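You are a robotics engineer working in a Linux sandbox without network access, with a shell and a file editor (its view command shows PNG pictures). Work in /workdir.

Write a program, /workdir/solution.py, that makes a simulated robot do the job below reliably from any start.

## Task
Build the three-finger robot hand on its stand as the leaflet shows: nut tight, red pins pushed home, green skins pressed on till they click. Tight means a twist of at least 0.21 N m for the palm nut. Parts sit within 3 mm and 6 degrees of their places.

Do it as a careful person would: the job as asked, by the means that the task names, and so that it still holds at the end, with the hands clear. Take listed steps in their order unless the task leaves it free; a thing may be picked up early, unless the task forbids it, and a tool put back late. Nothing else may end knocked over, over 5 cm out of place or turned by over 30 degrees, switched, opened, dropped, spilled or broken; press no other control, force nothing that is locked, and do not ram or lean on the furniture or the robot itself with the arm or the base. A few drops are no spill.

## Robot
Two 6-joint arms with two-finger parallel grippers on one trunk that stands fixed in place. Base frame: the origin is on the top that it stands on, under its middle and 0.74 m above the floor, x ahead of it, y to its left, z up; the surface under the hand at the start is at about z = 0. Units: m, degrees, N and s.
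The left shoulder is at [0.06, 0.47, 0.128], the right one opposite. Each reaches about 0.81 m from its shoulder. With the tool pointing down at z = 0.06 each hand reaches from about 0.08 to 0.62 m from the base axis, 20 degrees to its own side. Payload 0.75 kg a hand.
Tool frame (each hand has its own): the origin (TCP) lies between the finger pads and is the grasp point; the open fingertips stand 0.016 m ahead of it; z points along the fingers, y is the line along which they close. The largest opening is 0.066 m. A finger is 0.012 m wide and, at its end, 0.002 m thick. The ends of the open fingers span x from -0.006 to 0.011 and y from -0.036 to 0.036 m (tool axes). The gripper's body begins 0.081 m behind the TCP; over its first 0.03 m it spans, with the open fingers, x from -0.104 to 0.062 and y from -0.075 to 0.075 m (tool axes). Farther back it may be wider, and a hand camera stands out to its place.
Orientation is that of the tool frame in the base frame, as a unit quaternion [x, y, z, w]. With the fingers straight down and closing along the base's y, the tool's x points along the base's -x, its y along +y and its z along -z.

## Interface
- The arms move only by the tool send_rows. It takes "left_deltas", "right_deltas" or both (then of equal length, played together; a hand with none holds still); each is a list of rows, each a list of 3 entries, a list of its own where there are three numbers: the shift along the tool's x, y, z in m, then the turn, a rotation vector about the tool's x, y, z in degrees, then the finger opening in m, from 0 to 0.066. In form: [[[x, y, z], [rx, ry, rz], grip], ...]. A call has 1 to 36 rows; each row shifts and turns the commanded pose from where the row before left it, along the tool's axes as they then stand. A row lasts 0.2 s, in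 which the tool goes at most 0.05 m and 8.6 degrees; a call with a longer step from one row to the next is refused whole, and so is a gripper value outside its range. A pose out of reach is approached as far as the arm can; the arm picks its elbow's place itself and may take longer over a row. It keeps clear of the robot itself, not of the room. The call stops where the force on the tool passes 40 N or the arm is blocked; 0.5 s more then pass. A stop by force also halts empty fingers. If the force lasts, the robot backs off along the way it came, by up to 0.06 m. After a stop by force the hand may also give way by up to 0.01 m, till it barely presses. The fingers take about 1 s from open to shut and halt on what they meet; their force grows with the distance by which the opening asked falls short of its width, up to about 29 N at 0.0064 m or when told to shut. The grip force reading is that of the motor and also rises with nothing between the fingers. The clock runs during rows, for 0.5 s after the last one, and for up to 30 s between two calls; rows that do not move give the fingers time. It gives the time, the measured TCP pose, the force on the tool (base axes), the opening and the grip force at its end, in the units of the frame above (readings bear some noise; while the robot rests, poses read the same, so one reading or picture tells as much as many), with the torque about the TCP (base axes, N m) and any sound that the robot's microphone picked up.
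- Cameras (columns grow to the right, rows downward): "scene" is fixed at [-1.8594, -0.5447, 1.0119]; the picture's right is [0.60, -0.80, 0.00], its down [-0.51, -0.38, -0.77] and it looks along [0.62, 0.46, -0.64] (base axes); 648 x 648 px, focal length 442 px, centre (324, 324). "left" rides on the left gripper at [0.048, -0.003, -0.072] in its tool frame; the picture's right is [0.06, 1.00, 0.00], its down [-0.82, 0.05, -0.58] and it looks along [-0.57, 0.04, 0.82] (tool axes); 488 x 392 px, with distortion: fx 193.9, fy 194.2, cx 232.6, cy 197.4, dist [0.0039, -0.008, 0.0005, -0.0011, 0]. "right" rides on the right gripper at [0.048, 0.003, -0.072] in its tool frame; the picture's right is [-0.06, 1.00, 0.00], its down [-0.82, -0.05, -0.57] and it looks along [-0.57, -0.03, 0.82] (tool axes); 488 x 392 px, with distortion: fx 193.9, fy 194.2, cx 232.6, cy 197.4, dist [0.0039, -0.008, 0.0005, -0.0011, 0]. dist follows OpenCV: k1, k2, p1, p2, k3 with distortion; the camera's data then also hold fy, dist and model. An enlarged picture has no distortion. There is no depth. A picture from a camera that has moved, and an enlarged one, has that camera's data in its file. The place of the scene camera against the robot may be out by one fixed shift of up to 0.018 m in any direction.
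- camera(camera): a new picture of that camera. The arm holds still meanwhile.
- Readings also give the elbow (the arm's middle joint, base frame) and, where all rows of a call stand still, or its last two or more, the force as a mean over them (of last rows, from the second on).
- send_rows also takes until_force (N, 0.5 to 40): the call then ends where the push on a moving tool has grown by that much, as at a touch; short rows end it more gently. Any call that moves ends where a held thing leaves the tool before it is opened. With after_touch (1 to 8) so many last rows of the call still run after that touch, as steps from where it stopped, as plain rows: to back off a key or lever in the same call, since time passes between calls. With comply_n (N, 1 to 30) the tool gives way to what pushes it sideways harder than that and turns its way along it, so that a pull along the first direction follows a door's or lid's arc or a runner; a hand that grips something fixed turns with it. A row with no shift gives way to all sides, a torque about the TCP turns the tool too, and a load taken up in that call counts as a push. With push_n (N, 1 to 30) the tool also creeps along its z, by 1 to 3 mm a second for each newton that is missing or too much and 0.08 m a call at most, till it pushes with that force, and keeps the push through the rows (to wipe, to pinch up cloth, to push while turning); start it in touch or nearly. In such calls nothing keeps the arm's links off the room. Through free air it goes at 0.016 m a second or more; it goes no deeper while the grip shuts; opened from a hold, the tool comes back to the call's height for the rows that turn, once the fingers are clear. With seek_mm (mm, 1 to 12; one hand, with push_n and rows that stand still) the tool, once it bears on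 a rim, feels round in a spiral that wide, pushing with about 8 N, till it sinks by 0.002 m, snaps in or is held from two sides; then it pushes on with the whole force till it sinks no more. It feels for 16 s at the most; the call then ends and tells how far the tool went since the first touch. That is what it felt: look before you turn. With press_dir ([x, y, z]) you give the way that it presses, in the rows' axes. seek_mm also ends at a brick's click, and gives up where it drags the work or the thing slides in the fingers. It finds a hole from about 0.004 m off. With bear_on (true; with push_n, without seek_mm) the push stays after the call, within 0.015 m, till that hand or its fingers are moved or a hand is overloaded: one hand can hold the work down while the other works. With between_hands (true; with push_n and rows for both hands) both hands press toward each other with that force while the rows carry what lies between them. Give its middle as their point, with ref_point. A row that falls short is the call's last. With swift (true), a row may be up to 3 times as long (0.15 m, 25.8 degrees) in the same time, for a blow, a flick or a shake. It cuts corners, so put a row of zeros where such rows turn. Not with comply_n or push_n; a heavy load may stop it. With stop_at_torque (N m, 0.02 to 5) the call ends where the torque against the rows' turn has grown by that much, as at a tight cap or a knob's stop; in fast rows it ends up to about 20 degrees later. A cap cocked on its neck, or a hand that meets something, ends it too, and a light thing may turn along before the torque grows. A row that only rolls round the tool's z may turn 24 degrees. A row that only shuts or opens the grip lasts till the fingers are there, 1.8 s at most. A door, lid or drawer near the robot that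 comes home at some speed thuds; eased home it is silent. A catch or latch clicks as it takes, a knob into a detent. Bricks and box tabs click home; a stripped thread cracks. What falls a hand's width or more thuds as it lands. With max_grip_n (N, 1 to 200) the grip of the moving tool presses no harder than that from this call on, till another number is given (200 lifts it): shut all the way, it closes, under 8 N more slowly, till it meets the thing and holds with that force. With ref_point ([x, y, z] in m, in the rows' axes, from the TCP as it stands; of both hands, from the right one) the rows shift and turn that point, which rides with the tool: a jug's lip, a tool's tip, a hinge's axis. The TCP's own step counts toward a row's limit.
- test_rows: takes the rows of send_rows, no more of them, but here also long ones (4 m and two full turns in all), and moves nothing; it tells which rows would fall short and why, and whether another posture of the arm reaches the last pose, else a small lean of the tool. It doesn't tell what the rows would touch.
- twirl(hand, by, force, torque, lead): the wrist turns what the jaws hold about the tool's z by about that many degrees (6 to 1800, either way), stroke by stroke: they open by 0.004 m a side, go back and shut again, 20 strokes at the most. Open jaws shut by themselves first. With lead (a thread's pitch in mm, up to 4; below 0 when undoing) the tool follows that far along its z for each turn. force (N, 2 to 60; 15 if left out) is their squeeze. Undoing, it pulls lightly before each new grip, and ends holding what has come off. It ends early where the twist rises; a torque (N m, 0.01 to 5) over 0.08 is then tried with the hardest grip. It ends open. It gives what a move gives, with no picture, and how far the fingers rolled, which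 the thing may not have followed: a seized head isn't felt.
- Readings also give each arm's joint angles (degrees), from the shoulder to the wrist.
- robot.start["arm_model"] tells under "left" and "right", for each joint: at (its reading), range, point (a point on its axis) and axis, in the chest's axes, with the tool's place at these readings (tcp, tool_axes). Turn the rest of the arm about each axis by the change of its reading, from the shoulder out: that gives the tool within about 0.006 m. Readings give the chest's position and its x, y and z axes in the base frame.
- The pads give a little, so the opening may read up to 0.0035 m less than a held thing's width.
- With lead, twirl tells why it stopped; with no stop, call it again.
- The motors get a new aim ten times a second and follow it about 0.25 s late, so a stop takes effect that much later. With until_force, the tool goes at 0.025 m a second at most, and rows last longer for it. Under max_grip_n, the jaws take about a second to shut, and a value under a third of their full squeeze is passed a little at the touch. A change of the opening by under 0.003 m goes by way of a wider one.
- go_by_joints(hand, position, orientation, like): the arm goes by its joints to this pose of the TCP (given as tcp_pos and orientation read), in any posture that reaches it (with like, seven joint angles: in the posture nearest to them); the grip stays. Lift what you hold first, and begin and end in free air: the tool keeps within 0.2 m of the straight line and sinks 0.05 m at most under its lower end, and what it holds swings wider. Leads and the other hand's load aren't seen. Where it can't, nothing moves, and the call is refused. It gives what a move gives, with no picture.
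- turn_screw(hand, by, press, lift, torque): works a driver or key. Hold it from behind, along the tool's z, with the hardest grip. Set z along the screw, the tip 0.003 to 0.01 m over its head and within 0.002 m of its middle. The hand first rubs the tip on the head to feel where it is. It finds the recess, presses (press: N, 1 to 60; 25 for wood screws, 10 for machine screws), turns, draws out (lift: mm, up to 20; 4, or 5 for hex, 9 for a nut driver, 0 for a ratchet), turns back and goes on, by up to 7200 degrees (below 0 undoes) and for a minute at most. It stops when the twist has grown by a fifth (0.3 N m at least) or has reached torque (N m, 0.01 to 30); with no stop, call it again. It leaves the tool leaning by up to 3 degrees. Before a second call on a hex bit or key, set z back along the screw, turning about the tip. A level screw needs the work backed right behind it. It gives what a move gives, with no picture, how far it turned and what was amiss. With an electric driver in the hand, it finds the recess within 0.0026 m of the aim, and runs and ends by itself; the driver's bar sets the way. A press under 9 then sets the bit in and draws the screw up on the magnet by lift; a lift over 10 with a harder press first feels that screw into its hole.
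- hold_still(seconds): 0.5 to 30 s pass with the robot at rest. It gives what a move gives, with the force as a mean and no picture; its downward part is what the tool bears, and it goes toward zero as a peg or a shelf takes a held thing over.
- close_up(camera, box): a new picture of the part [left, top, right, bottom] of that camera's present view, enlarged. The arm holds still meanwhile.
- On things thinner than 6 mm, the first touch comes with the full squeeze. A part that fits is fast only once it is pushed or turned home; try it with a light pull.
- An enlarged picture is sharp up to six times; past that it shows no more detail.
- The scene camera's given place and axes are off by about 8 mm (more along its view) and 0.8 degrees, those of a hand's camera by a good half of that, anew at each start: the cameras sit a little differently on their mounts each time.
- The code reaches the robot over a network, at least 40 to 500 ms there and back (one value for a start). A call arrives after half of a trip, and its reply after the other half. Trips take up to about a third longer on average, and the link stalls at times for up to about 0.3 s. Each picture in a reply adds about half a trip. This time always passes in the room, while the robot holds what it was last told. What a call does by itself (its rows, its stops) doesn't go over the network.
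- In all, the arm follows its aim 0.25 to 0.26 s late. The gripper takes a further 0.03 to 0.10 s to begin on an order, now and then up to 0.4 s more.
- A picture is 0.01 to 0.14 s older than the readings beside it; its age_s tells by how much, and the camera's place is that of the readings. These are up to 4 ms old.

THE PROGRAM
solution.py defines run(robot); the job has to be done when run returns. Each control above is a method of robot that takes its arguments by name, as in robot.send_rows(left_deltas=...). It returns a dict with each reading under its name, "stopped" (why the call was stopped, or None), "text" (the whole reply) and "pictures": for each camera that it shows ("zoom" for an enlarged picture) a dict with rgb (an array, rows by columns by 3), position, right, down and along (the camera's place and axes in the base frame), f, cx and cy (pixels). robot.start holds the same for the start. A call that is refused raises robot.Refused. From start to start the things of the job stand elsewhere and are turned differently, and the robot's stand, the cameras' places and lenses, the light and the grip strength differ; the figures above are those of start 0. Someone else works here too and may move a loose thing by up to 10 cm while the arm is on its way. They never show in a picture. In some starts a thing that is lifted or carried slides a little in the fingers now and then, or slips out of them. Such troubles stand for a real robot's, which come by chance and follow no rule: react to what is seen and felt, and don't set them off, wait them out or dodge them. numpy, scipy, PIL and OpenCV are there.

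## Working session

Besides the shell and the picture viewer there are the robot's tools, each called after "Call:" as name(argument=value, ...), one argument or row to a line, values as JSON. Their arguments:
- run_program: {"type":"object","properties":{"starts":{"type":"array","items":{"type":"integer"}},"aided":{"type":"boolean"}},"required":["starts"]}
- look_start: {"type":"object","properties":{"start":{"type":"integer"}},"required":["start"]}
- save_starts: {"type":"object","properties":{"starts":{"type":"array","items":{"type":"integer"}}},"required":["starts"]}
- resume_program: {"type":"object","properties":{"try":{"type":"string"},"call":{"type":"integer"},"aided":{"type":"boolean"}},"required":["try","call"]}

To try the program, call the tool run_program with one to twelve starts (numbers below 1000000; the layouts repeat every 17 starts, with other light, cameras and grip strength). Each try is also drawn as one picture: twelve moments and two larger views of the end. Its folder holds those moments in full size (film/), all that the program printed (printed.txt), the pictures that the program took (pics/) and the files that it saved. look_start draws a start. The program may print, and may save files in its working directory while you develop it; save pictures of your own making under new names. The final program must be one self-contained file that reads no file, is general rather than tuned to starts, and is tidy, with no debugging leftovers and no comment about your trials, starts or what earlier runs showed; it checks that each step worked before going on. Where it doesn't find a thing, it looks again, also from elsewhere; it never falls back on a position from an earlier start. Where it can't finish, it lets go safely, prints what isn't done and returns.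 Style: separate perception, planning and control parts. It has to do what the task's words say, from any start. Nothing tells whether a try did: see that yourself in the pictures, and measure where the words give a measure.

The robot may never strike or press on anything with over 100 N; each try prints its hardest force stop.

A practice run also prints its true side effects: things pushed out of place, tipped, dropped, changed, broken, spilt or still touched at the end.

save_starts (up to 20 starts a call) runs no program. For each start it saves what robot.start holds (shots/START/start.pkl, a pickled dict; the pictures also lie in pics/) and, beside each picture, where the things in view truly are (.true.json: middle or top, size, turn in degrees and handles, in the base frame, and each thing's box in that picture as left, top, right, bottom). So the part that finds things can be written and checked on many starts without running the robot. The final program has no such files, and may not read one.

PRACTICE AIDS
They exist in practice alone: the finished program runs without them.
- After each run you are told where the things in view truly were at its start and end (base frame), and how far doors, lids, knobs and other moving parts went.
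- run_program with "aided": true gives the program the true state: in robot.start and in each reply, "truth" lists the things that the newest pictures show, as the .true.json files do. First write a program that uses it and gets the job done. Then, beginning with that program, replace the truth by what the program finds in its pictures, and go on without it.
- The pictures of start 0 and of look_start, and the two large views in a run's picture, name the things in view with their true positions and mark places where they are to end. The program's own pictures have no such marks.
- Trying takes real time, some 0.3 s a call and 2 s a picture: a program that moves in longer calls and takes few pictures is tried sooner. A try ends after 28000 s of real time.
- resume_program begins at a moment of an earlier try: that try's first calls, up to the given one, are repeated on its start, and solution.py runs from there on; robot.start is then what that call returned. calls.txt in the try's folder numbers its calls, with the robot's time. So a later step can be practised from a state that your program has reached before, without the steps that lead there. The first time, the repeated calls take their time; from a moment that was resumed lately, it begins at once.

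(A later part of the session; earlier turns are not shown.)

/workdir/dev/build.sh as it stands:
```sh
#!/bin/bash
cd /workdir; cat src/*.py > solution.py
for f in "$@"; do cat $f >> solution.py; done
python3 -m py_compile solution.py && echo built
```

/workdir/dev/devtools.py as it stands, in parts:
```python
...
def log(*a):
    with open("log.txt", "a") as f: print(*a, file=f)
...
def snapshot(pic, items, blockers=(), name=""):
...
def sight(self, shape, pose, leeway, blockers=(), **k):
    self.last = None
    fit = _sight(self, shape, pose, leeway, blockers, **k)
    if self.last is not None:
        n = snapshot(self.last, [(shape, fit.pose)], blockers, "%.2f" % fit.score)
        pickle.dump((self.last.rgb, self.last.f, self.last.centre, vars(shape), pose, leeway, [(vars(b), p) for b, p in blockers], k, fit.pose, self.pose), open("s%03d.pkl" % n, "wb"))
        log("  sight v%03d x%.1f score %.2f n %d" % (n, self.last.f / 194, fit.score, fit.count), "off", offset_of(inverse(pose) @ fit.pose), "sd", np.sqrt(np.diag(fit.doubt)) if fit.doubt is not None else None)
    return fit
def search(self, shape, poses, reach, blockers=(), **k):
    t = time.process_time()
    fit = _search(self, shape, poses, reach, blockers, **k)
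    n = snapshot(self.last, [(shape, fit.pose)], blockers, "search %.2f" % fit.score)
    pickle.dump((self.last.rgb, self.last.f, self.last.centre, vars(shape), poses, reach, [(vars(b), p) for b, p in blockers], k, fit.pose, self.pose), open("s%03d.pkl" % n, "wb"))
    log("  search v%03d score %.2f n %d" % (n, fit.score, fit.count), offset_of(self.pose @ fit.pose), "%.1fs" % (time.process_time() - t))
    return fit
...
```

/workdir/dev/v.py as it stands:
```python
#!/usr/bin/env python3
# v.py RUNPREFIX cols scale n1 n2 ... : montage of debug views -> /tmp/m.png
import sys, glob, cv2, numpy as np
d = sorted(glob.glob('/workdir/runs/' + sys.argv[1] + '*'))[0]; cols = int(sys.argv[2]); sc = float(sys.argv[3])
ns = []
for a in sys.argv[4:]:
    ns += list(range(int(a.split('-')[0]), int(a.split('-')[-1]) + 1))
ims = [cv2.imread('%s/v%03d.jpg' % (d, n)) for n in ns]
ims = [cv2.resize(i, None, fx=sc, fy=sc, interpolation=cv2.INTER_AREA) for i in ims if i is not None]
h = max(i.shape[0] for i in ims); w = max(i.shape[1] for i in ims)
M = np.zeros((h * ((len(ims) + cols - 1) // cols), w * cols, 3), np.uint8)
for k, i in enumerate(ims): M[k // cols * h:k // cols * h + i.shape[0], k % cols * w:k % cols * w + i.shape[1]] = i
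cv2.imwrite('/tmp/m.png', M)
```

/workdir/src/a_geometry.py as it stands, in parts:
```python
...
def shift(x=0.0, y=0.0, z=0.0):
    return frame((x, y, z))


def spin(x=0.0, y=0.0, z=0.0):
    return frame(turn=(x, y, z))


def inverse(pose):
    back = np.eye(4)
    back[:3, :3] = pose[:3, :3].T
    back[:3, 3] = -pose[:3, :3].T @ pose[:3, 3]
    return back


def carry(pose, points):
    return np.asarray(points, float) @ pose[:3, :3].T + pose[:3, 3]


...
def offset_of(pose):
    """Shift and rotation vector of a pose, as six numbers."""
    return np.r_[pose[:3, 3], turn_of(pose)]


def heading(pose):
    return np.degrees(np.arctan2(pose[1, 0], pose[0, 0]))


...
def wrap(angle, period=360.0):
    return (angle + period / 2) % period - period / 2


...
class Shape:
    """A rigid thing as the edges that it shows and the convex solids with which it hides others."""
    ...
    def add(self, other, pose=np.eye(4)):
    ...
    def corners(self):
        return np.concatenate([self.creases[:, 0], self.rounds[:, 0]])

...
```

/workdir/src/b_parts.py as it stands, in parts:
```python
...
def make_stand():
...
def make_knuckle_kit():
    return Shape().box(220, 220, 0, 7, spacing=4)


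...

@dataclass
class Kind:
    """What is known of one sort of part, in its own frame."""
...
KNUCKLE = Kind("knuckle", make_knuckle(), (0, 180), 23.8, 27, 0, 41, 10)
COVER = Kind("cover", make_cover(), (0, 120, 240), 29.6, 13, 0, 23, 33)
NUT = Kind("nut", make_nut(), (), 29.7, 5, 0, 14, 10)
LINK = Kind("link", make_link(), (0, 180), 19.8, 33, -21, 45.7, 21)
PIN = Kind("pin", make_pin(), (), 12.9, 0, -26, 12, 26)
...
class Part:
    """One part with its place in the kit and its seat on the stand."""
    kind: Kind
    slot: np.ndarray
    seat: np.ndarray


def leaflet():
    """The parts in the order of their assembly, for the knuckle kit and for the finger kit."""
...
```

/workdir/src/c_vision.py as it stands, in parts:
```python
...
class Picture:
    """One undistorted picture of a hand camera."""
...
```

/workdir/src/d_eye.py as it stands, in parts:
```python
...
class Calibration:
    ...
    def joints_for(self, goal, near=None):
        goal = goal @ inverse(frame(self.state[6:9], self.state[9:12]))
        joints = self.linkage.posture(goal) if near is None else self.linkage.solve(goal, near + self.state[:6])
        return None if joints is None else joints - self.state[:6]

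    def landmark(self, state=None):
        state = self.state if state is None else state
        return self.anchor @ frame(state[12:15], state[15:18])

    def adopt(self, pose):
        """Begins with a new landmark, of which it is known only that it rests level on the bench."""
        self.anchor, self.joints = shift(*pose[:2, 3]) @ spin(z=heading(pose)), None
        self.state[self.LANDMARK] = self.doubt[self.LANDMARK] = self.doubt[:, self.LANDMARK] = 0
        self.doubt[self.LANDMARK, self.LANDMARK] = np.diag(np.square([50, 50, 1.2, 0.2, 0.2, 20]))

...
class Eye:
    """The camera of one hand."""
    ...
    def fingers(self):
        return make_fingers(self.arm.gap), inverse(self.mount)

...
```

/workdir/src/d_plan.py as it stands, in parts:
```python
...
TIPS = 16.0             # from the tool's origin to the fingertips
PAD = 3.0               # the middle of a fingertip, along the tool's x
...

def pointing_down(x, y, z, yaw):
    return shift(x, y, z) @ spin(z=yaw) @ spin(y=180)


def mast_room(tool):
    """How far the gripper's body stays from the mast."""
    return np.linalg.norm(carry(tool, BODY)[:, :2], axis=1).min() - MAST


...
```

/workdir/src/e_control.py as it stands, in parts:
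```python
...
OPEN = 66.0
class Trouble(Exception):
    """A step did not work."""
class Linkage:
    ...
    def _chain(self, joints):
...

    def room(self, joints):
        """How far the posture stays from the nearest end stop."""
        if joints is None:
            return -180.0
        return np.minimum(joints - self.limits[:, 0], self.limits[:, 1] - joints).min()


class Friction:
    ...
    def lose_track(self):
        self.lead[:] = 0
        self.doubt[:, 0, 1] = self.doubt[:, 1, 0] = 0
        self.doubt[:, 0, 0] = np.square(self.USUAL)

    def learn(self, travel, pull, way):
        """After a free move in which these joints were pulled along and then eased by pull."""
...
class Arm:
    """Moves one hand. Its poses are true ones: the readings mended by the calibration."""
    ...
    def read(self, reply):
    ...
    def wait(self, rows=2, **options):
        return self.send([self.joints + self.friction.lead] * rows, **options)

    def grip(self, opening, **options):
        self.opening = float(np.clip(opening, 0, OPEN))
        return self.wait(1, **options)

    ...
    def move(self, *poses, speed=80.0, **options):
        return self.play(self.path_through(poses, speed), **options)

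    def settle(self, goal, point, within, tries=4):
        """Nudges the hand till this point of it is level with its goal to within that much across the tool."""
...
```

```bash
cd /workdir && for d in $(ls -d runs/* | tail -2); do echo $d; cat $d/log.txt | grep -v "^    t" | cut -c1-200; done; dev/v.py 013_start3 4 0.6 1-16
```

```text
runs/013_start3
  search v001 score 0.85 n 1387 [110.92 208.1   -3.06  -0.31   0.59 -94.15] 1.0s
left landmark [115.31 207.84  -0.12  -0.     0.   -94.04] [ 0.   -0.17 -0.38 -0.49  0.24  0.    0.    0.   -0.19 -0.02 -0.03  0.  ]
  sight v002 x1.8 score 0.82 n 1424 off [-0.54  0.47 -0.42  0.13  0.29  0.17] sd [0.04 0.04 0.11 0.08 0.09 0.03]
left landmark [114.96 207.85  -0.26   0.09  -0.02 -94.34] [ 0.   -0.19 -0.43 -0.33  0.34 -0.43  0.06 -0.02 -0.1   0.04 -0.25  0.02]
  sight v003 x1.4 score 0.74 n 1390 off [-0.98  1.35 -0.08  0.23  0.03  0.03] sd [0.05 0.05 0.12 0.09 0.08 0.04]
left landmark [116.11 209.31  -0.37   0.35  -0.14 -93.35] [-0.   -0.35 -0.25 -0.45  0.28  0.5   0.62  0.25 -0.18 -0.07 -0.25 -0.03]
  sight v004 x1.4 score 0.76 n 1241 off [ 0.04  0.15 -0.   -0.01  0.15  0.08] sd [0.04 0.04 0.11 0.08 0.08 0.03]
left landmark [116.26 209.31  -0.35   0.42  -0.11 -93.48] [-0.   -0.35 -0.26 -0.46  0.29  0.31  0.69  0.28 -0.14 -0.05 -0.26 -0.02]
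runs/013_start6
  search v001 score 0.78 n 1610 [ 94.4  221.17  -1.31   0.47  -1.24 -78.23] 0.8s
left landmark [ 84.78 224.69  -0.05   0.    -0.01 -78.46] [-0.   -0.02 -0.07  1.    0.67 -0.03 -0.01 -0.   -0.08 -0.03  0.07  0.  ]
  sight v002 x1.9 score 0.86 n 1351 off [ 0.31 -0.81 -0.36 -0.06  0.07  0.12] sd [0.04 0.04 0.11 0.08 0.09 0.03]
left landmark [ 84.87 222.74  -0.27   0.01  -0.03 -78.1 ] [-0.01  0.17 -0.24  0.96  0.48  0.22  0.36  0.2  -0.19 -0.09  0.13 -0.01]
  sight v003 x1.4 score 0.82 n 1303 off [-0.58 -0.79  0.39 -0.24  0.01  0.06] sd [0.06 0.04 0.11 0.08 0.08 0.04]
left landmark [ 84.2  222.11   0.14  -0.1    0.06 -77.18] [-0.01  0.23 -0.38  0.95  0.65  1.03  0.57  0.07  0.13  0.03  0.14 -0.06]
  sight v004 x1.5 score 0.85 n 893 off [ 0.26  0.28 -0.24 -0.01  0.03 -0.05] sd [0.05 0.04 0.12 0.11 0.09 0.03]
left landmark [ 84.44 221.48  -0.19  -0.09   0.04 -76.57] [-0.01  0.19 -0.28  0.92  0.56  1.65  0.71 -0.05 -0.07  0.02  0.14 -0.1 ][ WARN:0@0.026] global loadsave.cpp:275 findDecoder imread_('/workdir/runs/013_start3/v005.jpg'): can't open/read file: check file path/integrity
[ WARN:0@0.026] global loadsave.cpp:275 findDecoder imread_('/workdir/runs/013_start3/v006.jpg'): can't open/read file: check file path/integrity
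[ WARN:0@0.026] global loadsave.cpp:275 findDecoder imread_('/workdir/runs/013_start3/v007.jpg'): can't open/read file: check file path/integrity
[ WARN:0@0.026] global loadsave.cpp:275 findDecoder imread_('/workdir/runs/013_start3/v008.jpg'): can't open/read file: check file path/integrity
[ WARN:0@0.026] global loadsave.cpp:275 findDecoder imread_('/workdir/runs/013_start3/v009.jpg'): can't open/read file: check file path/integrity
[ WARN:0@0.026] global loadsave.cpp:275 findDecoder imread_('/workdir/runs/013_start3/v010.jpg'): can't open/read file: check file path/integrity
[ WARN:0@0.026] global loadsave.cpp:275 findDecoder imread_('/workdir/runs/013_start3/v011.jpg'): can't open/read file: check file path/integrity
[ WARN:0@0.026] global loadsave.cpp:275 findDecoder imread_('/workdir/runs/013_start3/v012.jpg'): can't open/read file: check file path/integrity
[ WARN:0@0.026] global loadsave.cpp:275 findDecoder imread_('/workdir/runs/013_start3/v013.jpg'): can't open/read file: check file path/integrity
[ WARN:0@0.026] global loadsave.cpp:275 findDecoder imread_('/workdir/runs/013_start3/v014.jpg'): can't open/read file: check file path/integrity
[ WARN:0@0.026] global loadsave.cpp:275 findDecoder imread_('/workdir/runs/013_start3/v015.jpg'): can't open/read file: check file path/integrity
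[ WARN:0@0.026] global loadsave.cpp:275 findDecoder imread_('/workdir/runs/013_start3/v016.jpg'): can't open/read file: check file path/integrity
```

View /tmp/m.png

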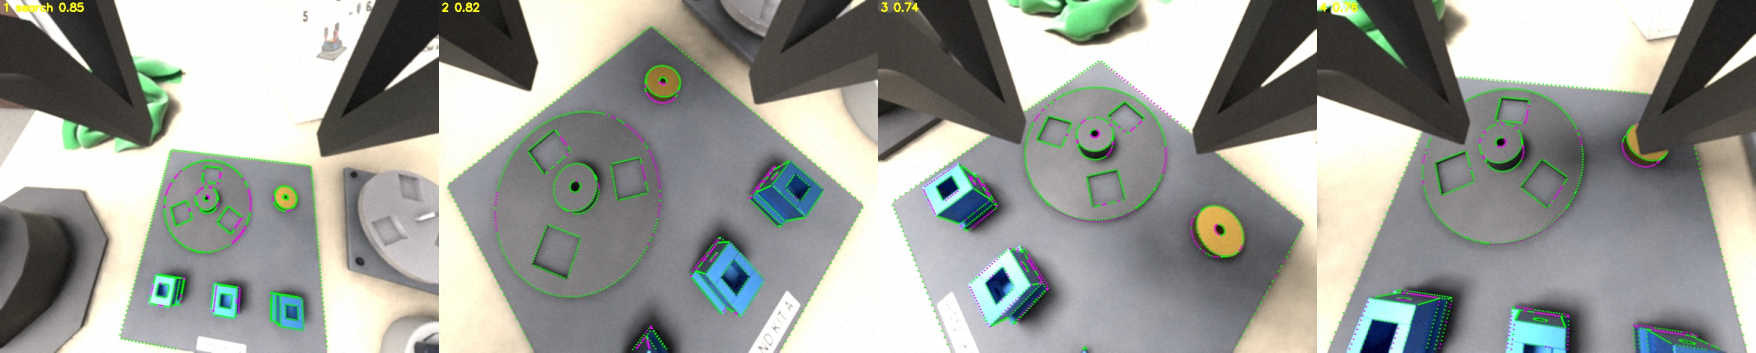

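```bash
cd /workdir
python3 - <<'E'
s=open('src/d_plan.py').read()
s=s.replace('''def pointing_down(x, y, z, yaw):
    return shift(x, y, z) @ spin(z=yaw) @ spin(y=180)
''','''def pointing_down(yaw, pitch=0.0):
    """The tool's turn when its camera faces this way and its fingers lean that far the same way."""
    return spin(z=yaw) @ spin(y=180 - pitch)


def raised(pose, height):
    return shift(z=height) @ pose
''')
s+='''

def strain(arm, tool):
    """How awkward a pose of the tool is for the arm: 0 when easy, above 100 when it cannot be had."""
    joints = arm.calibration.joints_for(tool)
    if joints is None:
        return 1000.0
    room, stretch, mast = arm.linkage.room(joints), arm.linkage.stretch(joints), mast_room(tool)
    barred = room < 4 or stretch > 0.985 or mast < 3
    return 100.0 * barred + max(0, 20 - room) / 4 + max(0, stretch - 0.89) * 70 + max(0, 25 - mast) / 4


def viewpoint(arm, target, distance, aside=0.0):
    """A pose from which the camera sees the target clear of the fingers."""
    shoulder = arm.linkage.points[0]
    ahead = np.degrees(np.arctan2(*(target - shoulder)[1::-1]))
    poses = [(pitch / 10 + abs(turn) / 30, shift(*target) @ pointing_down(ahead + aside + turn, pitch) @ shift(-28, 0, 72 - distance))
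             for pitch in (0, 10, 20, 30, 40) for turn in (0, 25, -25, 50, -50)]
    return min(poses, key=lambda entry: entry[0] + strain(arm, entry[1]))[1]


def grasps(kind, resting):
    """The ways to hold a part, as (cost, the tool's pose in the part's frame, the width between the fingers)."""
    if kind is PIN:
        level = spin(z=heading(resting @ spin(y=90)))
        tool = shift(*carry(resting, (0, 0, 6.8))) @ level @ shift(z=-3) @ pointing_down(0, 22) @ shift(-PAD, 0, -TIPS)
        return [(0.0, inverse(resting) @ tool, kind.width)]
    yaws = {KNUCKLE.name: range(0, 360, 90), LINK.name: range(0, 360, 90), COVER.name: range(0, 360, 60)}.get(kind.name, range(0, 360, 30))
    pitches = (0,) if kind is NUT else (0, 10, 20, 30)
    across = 0.0 if kind is NUT else PAD
    return [(pitch / 8, shift(z=kind.tips) @ pointing_down(yaw, pitch) @ shift(-across, 0, -TIPS),
             21.85 if kind in (KNUCKLE, LINK) and yaw % 180 else kind.width) for yaw in yaws for pitch in pitches]


def seatings(kind, seat, held):
    """The poses in which a part that is held so may go onto its seat."""
    if kind is PIN:
        up = -held[2, :3]
        level = seat[2, :3]
        return [seat @ spin(z=np.degrees(np.arctan2(level[1], level[0]) - np.arctan2(up[1], up[0])))]
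    return [seat @ spin(z=turn) for turn in kind.turns or range(0, 360, 15)]


def best_seating(arm, kind, seat, held, hover):
    """Of those, the easiest for the arm, with its strain."""
    def cost(pose):
        tool = pose @ inverse(held)
        return max(strain(arm, tool), strain(arm, raised(tool, hover))) + abs(wrap(heading(tool) - 180)) / 120

    return min(((cost(pose), pose) for pose in seatings(kind, seat, held)), key=lambda entry: entry[0])


def choose_grasp(arm, kind, resting, seat, hover):
    """The grasp that suits both the place where the part rests and its seat."""
    options = []
    for cost, grasp, width in grasps(kind, resting):
        tool = resting @ grasp
        cost += max(strain(arm, tool), strain(arm, raised(tool, 60))) + abs(wrap(heading(tool) - 180)) / 180
        if cost < min([entry[0] for entry in options] + [100]):
            options.append((cost + best_seating(arm, kind, seat, inverse(grasp), hover)[0], grasp, width))
    cost, grasp, width = min(options + [(100, None, None)], key=lambda entry: entry[0])
    if grasp is None:
        raise Trouble(f"no grasp of the {kind.name} is within reach")
    return grasp, width
'''
open('src/d_plan.py','w').write(s)
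s=open('src/e_control.py').read()
s=s.replace('''    def room(self, joints):''','''    def stretch(self, joints):
        """The distance from shoulder to wrist, as a share of the longest."""
        shoulder, elbow, _, wrist = self._chain(joints)[1][1:5]
        return np.linalg.norm(wrist - shoulder) / (np.linalg.norm(elbow - shoulder) + np.linalg.norm(wrist - elbow))

    def room(self, joints):''')
open('src/e_control.py','w').write(s)
s=open('src/b_parts.py').read()
s=s.replace("@dataclass\nclass Kind","@dataclass(eq=False)\nclass Kind").replace("@dataclass\nclass Part","@dataclass(eq=False)\nclass Part")
s=s.replace("    seat: np.ndarray\n","    seat: np.ndarray\n    state: str = \"kit\"\n")
open('src/b_parts.py','w').write(s)
E
cat > src/f_job.py <<'E'


# ======================================================================================
# The job
# ======================================================================================

SEEN = 0.5      # the share of a shape's edges that has to be found


def assembly(base, placed):
    shape = Shape().add(base)
    for other, pose in placed:
        shape.add(other, pose)
    return shape


class Hand:
    """One arm with its camera, the kit in front of it and its own idea of where things are."""

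    def __init__(self, robot, side, parts, board, everything):
        self.arm = Arm(robot, side)
        self.eye = Eye(robot, self.arm)
        self.parts, self.board, self.everything = parts, board, everything
        self.sense = 1 if side == "left" else -1
        self.kit = self.stand = None
        self.part = self.held = None

    def kit_shape(self, without=None):
        return assembly(self.board, [(p.kind.shape, p.slot) for p in self.parts if p.state == "kit" and p is not without])

    def stand_shape(self):
        return assembly(STAND, [(p.kind.shape, p.seat) for p in self.everything if p.state == "built"])

    def skyline(self):
        """The height of what stands on the bench."""
        return max([84.0] + [p.seat[2, 3] + p.kind.top for p in self.everything if p.state == "built"])

    def blockers(self):
        found = [self.eye.fingers()]
        if self.part:
            found.append((self.part.kind.shape, inverse(self.eye.mount) @ self.held))
        return found

    def travel(self, tool):
        below = TIPS + 5
        if self.part:
            below = max(below, carry(self.held, self.part.kind.shape.corners())[:, 2].max() + 5)
        self.arm.travel(tool, self.skyline() + below + 12)

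    # ---- looking ----

    def survey(self, shape, middle, turns):
        """Searches the bench round a place for a landmark, from one viewpoint after another."""
        for aside, reach in ((45, 100), (0, 130), (80, 130)):
            self.travel(viewpoint(self.arm, np.array([*middle, 30]), 330, aside * self.sense))
            fit = self.eye.search(shape, [shift(*middle) @ spin(z=turn) for turn in turns], reach, self.blockers())
            if fit.score > SEEN:
                return self.register(fit, True)
        raise Trouble("a kit or the stand is not to be seen")

    def register(self, fit, anew):
        calibration = self.arm.calibration
        if anew:
            calibration.adopt(self.eye.pose @ fit.pose)
        calibration.learn(self.arm.joints, self.eye.mount, fit)
        return calibration.landmark()

    def follow(self, shape, pose, anew, reach=12.0):
        """Looks at a landmark from where the hand is; gives its pose, or None if it is not there."""
        fit = self.eye.sight(shape, inverse(self.eye.pose) @ pose, (8, 8, 5, 2, 2, 4), self.blockers(), reach=reach)
        return self.register(fit, anew) if fit.score > SEEN and fit.count > 80 else None

    def find_kit(self):
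        shape = self.kit_shape()
        self.kit = self.survey(shape, (120, 240 * self.sense), range(-120, -59, 6))
        for distance, aside in ((240, -10), (220, 110)):
            self.travel(viewpoint(self.arm, carry(self.kit, (0, 20, 20)), distance, aside * self.sense))
            seen = self.follow(shape, self.kit, False, reach=20)
            self.kit = self.kit if seen is None else seen

    def find_stand(self, turn=0.0):
        middle = (175, -35) if self.stand is None else self.stand[:2, 3]
        self.stand = self.survey(self.stand_shape(), middle, turn + np.arange(-56, 57, 8))

    def look_at_held(self, leeway):
        """Measures how the part sits in the fingers."""
        mount = self.eye.mount
        fit = self.eye.sight(self.part.kind.shape, inverse(mount) @ self.held, leeway, [self.eye.fingers()], reach=5)
        if fit.score > SEEN:
            self.held = mount @ fit.pose
        return fit.score > SEEN

    # ---- fetching ----

    def hover(self, part):
        """How far above its seat a part clears all that is built."""
        return max(self.skyline() + 10 - part.seat[2, 3] - (-7 if part.kind is PIN else part.kind.foot), part.kind.plunge + 15)

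    def fetch(self, part):
        arm, kind = self.arm, part.kind
        resting = self.kit @ part.slot
        grasp, width = choose_grasp(arm, kind, resting, self.stand @ part.seat, self.hover(part))
        arm.opening = min(width + 18, OPEN)
        self.travel(raised(resting @ grasp, 45))
        back = inverse(self.eye.pose)
        others = [self.eye.fingers(), (self.kit_shape(without=part), back @ self.kit)]
        leeway = (6, 0.7, 6, 0.3, 2, 0.3) if kind is PIN else (6, 6, 0.7, 0.3, 0.3, 3 if kind.turns else 0.01)
        fit = self.eye.sight(kind.shape, back @ resting, leeway, others, reach=10)
        if fit.score < SEEN:
            raise Trouble(f"the {kind.name} is not in its place")
        resting = self.eye.pose @ fit.pose
        tool, tips = resting @ grasp, (PAD, 0, TIPS)
        arm.move(raised(tool, 14), tool, speed=40)
        arm.settle(tool, tips, 1.0)
        self.held = inverse(arm.pose) @ resting
        self.held[1, 3] = (inverse(grasp))[1, 3]
        arm.grip(0)
        self.part, part.state = part, "held"
        arm.move(raised(arm.pose, 30), speed=30, free=False)
        arm.move(raised(arm.pose, 25))
        self.look_at_held((0.7, 0.7, 0.7, 1.5, 1.5, 1.5 if kind.turns else 0.01))

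    def bring(self, part):
        """Holds the part above its seat; gives the seat's pose."""
        arm, kind = self.arm, part.kind
        turn = inverse(self.stand) @ best_seating(arm, kind, self.stand @ part.seat, self.held, self.hover(part))[1]
        self.travel(raised(self.stand @ turn @ inverse(self.held), self.hover(part)))
        seen = self.follow(self.stand_shape(), self.stand, True)
        if seen is None:
            self.find_stand(heading(self.stand))
            return self.bring(part)
        self.stand = seen
        self.look_at_held((0.5, 0.5, 0.5, 1.5, 1.5, 1.5 if kind.turns else 0.01))
        return turn
E
cat >> src/b_parts.py <<'E'


STAND = make_stand()
E
cat > dev/exp.py <<'E'

def side_view(other, target, name, dist=110, up=-12):
    """other hand's camera looks at target from its own side, slightly from below"""
    sh = other.arm.linkage.points[0]
    ahead = np.degrees(np.arctan2(*(target - sh)[1::-1]))
    T = shift(*target) @ pointing_down(ahead, 90 - 12 - up) @ spin(y=12) @ shift(0, 0, -dist) @ spin(y=-12)
    T = shift(*target) @ pointing_down(ahead, 90 - up - 15) @ shift(-48 + dist * np.tan(np.radians(15)), 0, 72 - dist)
    q = other.arm.calibration.joints_for(T)
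    log("side", q)
    return T
def trial(h, part, turn, off, over=4):
    arm, kind = h.arm, part.kind
    seat = shift(*off) @ h.stand @ turn
    tool = seat @ inverse(h.held); foot = carry(h.held, (0, 0, kind.foot))
    arm.move(raised(tool, kind.plunge + 6), speed=30)
    arm.settle(raised(tool, kind.plunge + 2.5), foot, 0.4, 6)
    def rel(): return offset_of(inverse(h.stand @ turn) @ arm.pose @ h.held)
    r0 = rel()
    arm.move(raised(tool, kind.plunge - 5), speed=8, free=False, ease=False)
    r1 = rel()
    log("TRIAL", off, "before", r0, "after", r1, arm.force)
    return tool, rel
def run(robot):
    palm, digits = leaflet()
    L = Hand(robot, "left", palm, make_knuckle_kit(), palm + digits)
    L.find_kit(); L.find_stand()
    snapshot(Picture(robot.camera(camera="left")["pictures"]["left"]), [], name="wide")
    for part in palm[:3]:
        L.fetch(part)
        log("HELD", offset_of(L.held))
        turn = L.bring(part)
        arm = L.arm
        tool = L.stand @ turn @ inverse(L.held)
        arm.move(raised(tool, 20))
        seen = L.follow(L.stand_shape(), L.stand, False, reach=5)
        if seen is not None: L.stand = seen
        rng = np.random.default_rng(int(part.slot[0, 3]) + 100)
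        for r in (0.8, 1.3, 1.8, 2.4):
            a = rng.uniform(0, 6.28)
            tool, rel = trial(L, part, turn, (r * np.cos(a), r * np.sin(a), 0))
            arm.move(raised(tool, 18), speed=20, free=False)
            L.look_at_held((0.5, 0.5, 0.5, 1.5, 1.5, 1.5))
            seen = L.follow(L.stand_shape(), L.stand, True, reach=5)
            if seen is not None: L.stand = seen
        tool, rel = trial(L, part, turn, (0, 0, 0))
        if rel()[2] > 7.5:
            d = (arm.pose[:3, :3].T @ (0, 0, -1)).tolist()
            arm.wait(3, push_n=10, seek_mm=3, press_dir=d); arm.friction.lose_track()
            log("SEEK", rel())
        arm.move(raised(arm.pose, -rel()[2] - 4), speed=15, free=False, ease=False)
        log("END", rel(), arm.force)
        arm.move(arm.pose, free=False)
        arm.grip(arm.gap + 12)
        part.state, L.part = "built", None
        arm.move(raised(arm.pose, 45), speed=40)
        seen = L.follow(L.stand_shape(), L.stand, True, reach=5)
        if seen is not None: L.stand = seen
E
dev/build.sh dev/devtools.py dev/exp.py
```

```text
built
```

Call:
run_program(
  starts=[1],
  aided=true,
)

```text
start 1: the program ran to its end; ended at 345 s after 204 calls; force stops 0; side effects: none; picture: runs/014_start1/film.png
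truly, at the start (base frame, m): palm stand middle [0.159, -0.057, 0.042], turned -75.0 degrees; palm cover middle [0.153, 0.257, 0.019], turned -94.0 degrees; knuckle middle [0.055, 0.292, 0.028], turned -94.0 degrees; finger link middle [0.225, -0.205, 0.042], turned -90.0 degrees; hinge pin middle [0.168, -0.205, 0.014], turned -90.0 degrees; knuckle middle [0.05, 0.227, 0.028], turned -94.0 degrees; finger link middle [0.224, -0.267, 0.042], turned -90.0 degrees; hinge pin middle [0.167, -0.267, 0.014], turned -90.0 degrees; knuckle middle [0.045, 0.161, 0.028], turned -94.0 degrees; finger link middle [0.224, -0.329, 0.042], turned -90.0 degrees; hinge pin middle [0.167, -0.329, 0.014], turned -90.0 degrees; palm nut middle [0.162, 0.15, 0.014], turned -94.0 degrees; fingertip skin middle [0.069, -0.204, 0.02], turned -90.0 degrees; fingertip skin middle [0.068, -0.266, 0.02], turned -90.0 degrees; fingertip skin middle [0.068, -0.328, 0.02], turned -90.0 degrees; backdrop cloth middle [0.324, 0.408, 0.02], its own corners [[0.223, 0.483, 0.005], [0.269, 0.387, 0.001], [0.374, 0.317, 0.001], [0.364, 0.528, 0.001]], 28% lying open
truly, at the end (base frame, m): palm stand middle [0.159, -0.057, 0.042], turned -75.0 degrees; palm cover middle [0.153, 0.257, 0.019], turned -94.0 degrees; knuckle middle [0.196, -0.048, 0.061], turned -165.0 degrees; finger link middle [0.225, -0.205, 0.042], turned -90.0 degrees; hinge pin middle [0.168, -0.205, 0.014], turned -90.0 degrees; sensor core middle [0.113, -0.205, 0.026], turned -90.0 degrees; knuckle middle [0.132, -0.031, 0.061], turned -45.0 degrees; finger link middle [0.224, -0.267, 0.042], turned -90.0 degrees; hinge pin middle [0.167, -0.267, 0.014], turned -90.0 degrees; sensor core middle [0.112, -0.267, 0.026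], turned -90.0 degrees; knuckle middle [0.149, -0.094, 0.061], turned -105.0 degrees; finger link middle [0.224, -0.329, 0.042], turned -90.0 degrees; hinge pin middle [0.167, -0.329, 0.014], turned -90.0 degrees; sensor core middle [0.112, -0.329, 0.026], turned -90.0 degrees; palm nut middle [0.162, 0.15, 0.014], turned -94.0 degrees; fingertip skin middle [0.069, -0.204, 0.02], turned -90.0 degrees
```

```bash
cd /workdir && for d in $(ls -d runs/* | tail -1); do echo $d; cat $d/log.txt | grep -v "^    t" | cut -c1-170; done; dev/v.py 014 4 0.6 1-12 2>/dev/null
```

```text
runs/014_start1
  search v001 score 0.80 n 1656 [120.82 223.    -1.69   2.11  -0.72 -94.4 ] 1.1s
  sight v002 x1.9 score 0.88 n 1336 off [-0.43 -0.65 -0.88 -0.44 -0.18  0.2 ] sd [0.04 0.04 0.11 0.08 0.09 0.03]
  sight v003 x1.5 score 0.89 n 1290 off [ 0.16  0.94  0.14  0.19 -0.5   0.18] sd [0.05 0.04 0.12 0.09 0.09 0.03]
  search v004 score 0.89 n 673 [151.64 -58.4   -2.99   0.15  -0.14  14.6 ] 1.9s
  sight v006 x5.3 score 0.88 n 237 off [-3.26  0.94  0.13 -0.2   0.21  0.36] sd [0.04 0.06 0.16 0.08 0.08 0.13]
  sight v007 x4.4 score 0.75 n 228 off [-0.01  0.49  0.48  0.22 -0.02 -0.16] sd [0.05 0.07 0.11 0.1  0.08 0.16]
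HELD [   6.95    0.01   42.07  122.3  -122.19  -10.68]
  sight v008 x2.1 score 0.90 n 519 off [ 1.73 -1.65  2.19  0.01 -0.07 -0.06] sd [0.08 0.08 0.1  0.09 0.09 0.06]
  sight v009 x4.3 score 0.77 n 228 off [-0.01 -0.22  0.06 -0.28  0.03  0.03] sd [0.05 0.07 0.13 0.11 0.08 0.16]
  sight v010 x2.1 score 0.85 n 461 off [ 0.02 -0.08  0.2  -0.07 -0.04  0.13] sd [0.08 0.08 0.09 0.09 0.08 0.05]
TRIAL (np.float64(0.7997440308971151), np.float64(0.020235736814711497), 0) before [-0.59 -0.09 12.92  0.04 -0.17 -0.09] after [-0.36  0.08  6.52  0.04 -0.18  0.1 ] [ 0.6
  sight v011 x4.4 score 0.78 n 228 off [-0.   -0.11  0.27  0.05 -0.02  0.03] sd [0.05 0.07 0.12 0.1  0.08 0.15]
  sight v012 x1.9 score 0.86 n 448 off [ 0.38 -0.18  0.1   0.   -0.06 -0.04] sd [0.08 0.08 0.1  0.1  0.08 0.06]
TRIAL (np.float64(0.9001874704849726), np.float64(-0.937903256195364), 0) before [-0.85  1.05 11.39  0.03 -0.14 -0.  ] after [-1.05  3.13 10.48  0.46  0.05  0.02] [ 1.2 -
  sight v013 x4.3 score 0.78 n 228 off [-0.01  0.01  0.03  0.04  0.03  0.05] sd [0.05 0.07 0.12 0.1  0.08 0.15]
  sight v014 x1.9 score 0.87 n 455 off [ 0.75  0.28 -0.56  0.03 -0.22  0.1 ] sd [0.08 0.08 0.1  0.1  0.08 0.06]
TRIAL (np.float64(0.08344352285860937), np.float64(1.7980648426830843), 0) before [-0.95 -1.73 11.01 -0.02  0.06  0.09] after [-0.57 -0.51 10.62  0.56  0.08 -0.06] [ 1.8 
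  sight v015 x4.3 score 0.76 n 228 off [-0.58 -0.26  0.24 -0.51  1.14 -0.22] sd [0.05 0.07 0.13 0.1  0.08 0.16]
  sight v016 x1.9 score 0.86 n 403 off [-1.25 -0.09  0.31  0.06  0.31 -0.03] sd [0.09 0.08 0.11 0.1  0.09 0.06]
TRIAL (np.float64(-1.401748877183767), np.float64(-1.9481016619555684), 0) before [ 1.85  1.51 13.38  0.13 -0.08 -0.09] after [ 0.99  1.09 10.77 -0.02  0.11 -0.15] [ 0.  
  sight v017 x4.3 score 0.81 n 228 off [-0.04  0.08 -0.13 -0.05  0.04  0.12] sd [0.05 0.07 0.12 0.1  0.08 0.15]
  sight v018 x2.1 score 0.85 n 464 off [ 0.22  0.05  0.37 -0.03 -0.09  0.01] sd [0.07 0.07 0.08 0.09 0.07 0.05]
TRIAL (0, 0, 0) before [-0.03  0.07 11.21 -0.01 -0.01 -0.2 ] after [-0.05  0.65  9.81  0.08  0.05 -0.1 ] [-0.5  0.5 10.8]
SEEK [-0.58  0.3   0.3   0.26  0.2  -0.03]
END [-0.66  0.43  0.21  0.42  0.16  0.13] [ 0.4 -2.2 17.9]
  sight v019 x2.1 score 0.86 n 771 off [-0.11  0.15 -0.04  0.17  0.01 -0.17] sd [0.07 0.07 0.08 0.07 0.06 0.05]
  sight v020 x6.0 score 0.89 n 238 off [-1.42  0.    0.88 -0.34  0.12  0.54] sd [0.04 0.05 0.17 0.07 0.07 0.12]
  sight v021 x4.6 score 0.76 n 223 off [ 0.07  0.92 -0.24  0.32 -0.02  0.04] sd [0.05 0.05 0.12 0.08 0.08 0.15]
HELD [   2.8    -0.07   41.97 -126.99  127.14    0.28]
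  sight v022 x2.0 score 0.90 n 485 off [-0.39  1.29 -0.83 -0.01  0.11  0.06] sd [0.09 0.09 0.12 0.1  0.11 0.07]
  sight v023 x4.6 score 0.81 n 223 off [-0.01  0.16 -0.05  0.29  0.03  0.03] sd [0.05 0.05 0.11 0.08 0.08 0.14]
  sight v024 x1.8 score 0.90 n 443 off [ 0.1   0.23  0.11 -0.04  0.12  0.05] sd [0.09 0.09 0.12 0.1  0.11 0.07]
TRIAL (np.float64(0.4053206563644187), np.float64(-0.6897210780629492), 0) before [ 0.71 -0.55 15.62 -0.28 -0.11 -0.09] after [ 0.91 -0.55  9.43 -0.28 -0.11  0.04] [ 1.1 
  sight v025 x4.7 score 0.80 n 223 off [-0.   -0.03 -0.   -0.04 -0.01 -0.04] sd [0.05 0.05 0.11 0.08 0.08 0.14]
  sight v026 x1.7 score 0.93 n 428 off [ 0.16  0.03  0.18  0.06 -0.01 -0.07] sd [0.09 0.09 0.11 0.09 0.11 0.07]
TRIAL (np.float64(-1.0694252451476367), np.float64(-0.7391411536647905), 0) before [-0.37 -0.93 13.17  0.05 -0.05 -0.1 ] after [ 0.29 -0.57  7.41 -0.2  -0.08  0.07] [ 0.5
  sight v027 x4.6 score 0.84 n 223 off [-0.    0.   -0.02 -0.02  0.01  0.  ] sd [0.05 0.05 0.11 0.08 0.08 0.14]
  sight v028 x1.7 score 0.89 n 419 off [ 0.04  0.   -0.11 -0.09  0.11  0.03] sd [0.1  0.09 0.11 0.1  0.12 0.08]
TRIAL (np.float64(-0.4335706949413625), np.float64(1.7470021329374683), 0) before [-1.85  1.05 11.67  0.36  0.52  0.01] after [-0.34  0.12  8.1  -0.15 -0.14  0.04] [  3.1
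  sight v029 x4.6 score 0.84 n 223 off [-0.01  0.03 -0.    0.05  0.02  0.02] sd [0.05 0.05 0.11 0.08 0.08 0.14]
  sight v030 x1.8 score 0.92 n 443 off [ 0.03  0.2   0.03  0.09 -0.07  0.03] sd [0.1  0.09 0.11 0.09 0.11 0.07]
TRIAL (np.float64(2.3132191587131645), np.float64(0.6395444658210702), 0) before [ 1.21  1.9  12.26 -0.27 -0.01 -0.14] after [ 1.46  0.65  9.67 -0.35 -0.22  0.02] [ 0.5 -
  sight v031 x4.6 score 0.89 n 224 off [-0.05  0.09 -0.07  0.08  0.1   0.  ] sd [0.04 0.05 0.11 0.08 0.08 0.14]
  sight v032 x1.7 score 0.92 n 431 off [ 0.1  -0.46 -0.11 -0.13 -0.01 -0.01] sd [0.1  0.09 0.11 0.09 0.12 0.08]
TRIAL (0, 0, 0) before [-0.13 -0.19 11.93 -0.01 -0.09  0.02] after [-0.08 -0.57  7.27 -0.22 -0.01  0.04] [ 1.1 -2.4  3.6]
END [ 0.53 -0.58  0.47 -0.21 -0.01  0.07] [ 0.4 -3.4 12.5]
  sight v033 x2.0 score 0.87 n 755 off [-0.38  0.36 -0.2   0.33 -0.15  0.07] sd [0.08 0.08 0.1  0.08 0.08 0.06]
  sight v034 x4.6 score 0.83 n 185 off [-0.64  1.34  0.26 -0.09  0.07  0.56] sd [0.09 0.09 0.19 0.14 0.1  0.21]
  sight v035 x4.0 score 0.82 n 185 off [-0.12 -0.05  0.28  0.01 -0.03  0.06] sd [0.08 0.1  0.1  0.16 0.14 0.24]
HELD [  11.58   -0.05   41.02   -0.04 -160.09   -0.39]
  sight v036 x2.0 score 0.80 n 547 off [-0.23 -1.54  0.62  0.08  0.22  0.05] sd [0.08 0.1  0.08 0.07 0.07 0.05]
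  sight v037 x4.0 score 0.88 n 185 off [ 0.07 -0.28 -0.22 -0.47  0.22 -0.24] sd [0.08 0.1  0.1  0.16 0.13 0.23]
  sight v038 x1.6 score 0.78 n 503 off [ 0.66  1.17 -0.02  0.3  -0.11  0.07] sd [0.09 0.1  0.06 0.08 0.07 0.06]
TRIAL (np.float64(-0.1702041283141169), np.float64(-0.7816844342219127), 0) before [ 0.32 -1.17  9.97 -0.17  0.05  0.08] after [ 0.67 -0.48  9.09 -0.04 -0.19  0.02] [0.4 
  sight v039 x4.0 score 0.86 n 185 off [-0.04  0.01  0.05  0.02 -0.03 -0.01] sd [0.08 0.1  0.1  0.15 0.13 0.23]
  sight v040 x1.5 score 0.79 n 556 off [ 0.18 -0.49 -0.13 -0.1  -0.04  0.14] sd [0.09 0.1  0.06 0.08 0.07 0.05]
TRIAL (np.float64(0.6311908573336787), np.float64(1.1364849764156038), 0) before [-1.12  1.86 11.75  0.32  0.11  0.03] after [ 0.64  1.88 10.13  0.21 -0.56  0.26] [ 1.7 -
  sight v041 x4.0 score 0.84 n 185 off [-0.26  0.18  0.07  0.36  0.47 -0.01] sd [0.08 0.11 0.1  0.17 0.13 0.24]
  sight v042 x1.6 score 0.80 n 578 off [-0.21  0.37 -0.07  0.18  0.16 -0.16] sd [0.08 0.09 0.06 0.07 0.07 0.05]
TRIAL (np.float64(-0.5030634823808187), np.float64(-1.7282728756463441), 0) before [ 1.94 -0.75 11.77 -0.07 -0.03 -0.19] after [ 4.17 -0.15 10.45  0.   -0.67 -0.09] [ 1.2
  sight v043 x4.0 score 0.85 n 185 off [ 0.    0.12  0.07  0.21 -0.12  0.21] sd [0.08 0.1  0.1  0.15 0.14 0.24]
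  sight v044 x1.5 score 0.82 n 541 off [ 0.1  -0.38  0.07 -0.13 -0.04  0.12] sd [0.09 0.1  0.06 0.08 0.08 0.05]
TRIAL (np.float64(0.28457969908054664), np.float64(2.383068273229121), 0) before [-2.95 -0.1  10.35  0.06  0.05  0.18] after [-1.55  0.53 10.29  0.18 -0.35  0.28] [0.2 1.
  sight v045 x4.0 score 0.85 n 185 off [-0.06  0.06 -0.01  0.09  0.14 -0.01] sd [0.08 0.1  0.1  0.16 0.14 0.24]
  sight v046 x1.5 score 0.79 n 568 off [-0.28 -0.2   0.13  0.18  0.07 -0.05] sd [0.09 0.09 0.06 0.07 0.07 0.05]
TRIAL (0, 0, 0) before [-0.07  0.25 13.15  0.06 -0.02 -0.01] after [ 0.62  0.68  9.67  0.07 -0.19  0.08] [ 2.6  0.9 11.2]
SEEK [ 0.85 -0.24 -0.08  0.38 -1.14  0.19]
END [ 1.03  0.   -0.12  0.27 -1.48  0.17] [ 0.2  5.1 10.2]
  sight v047 x1.9 score 0.73 n 644 off [-0.09  0.54  0.11  0.02 -0.01 -0.14] sd [0.08 0.1  0.07 0.07 0.07 0.05]
```

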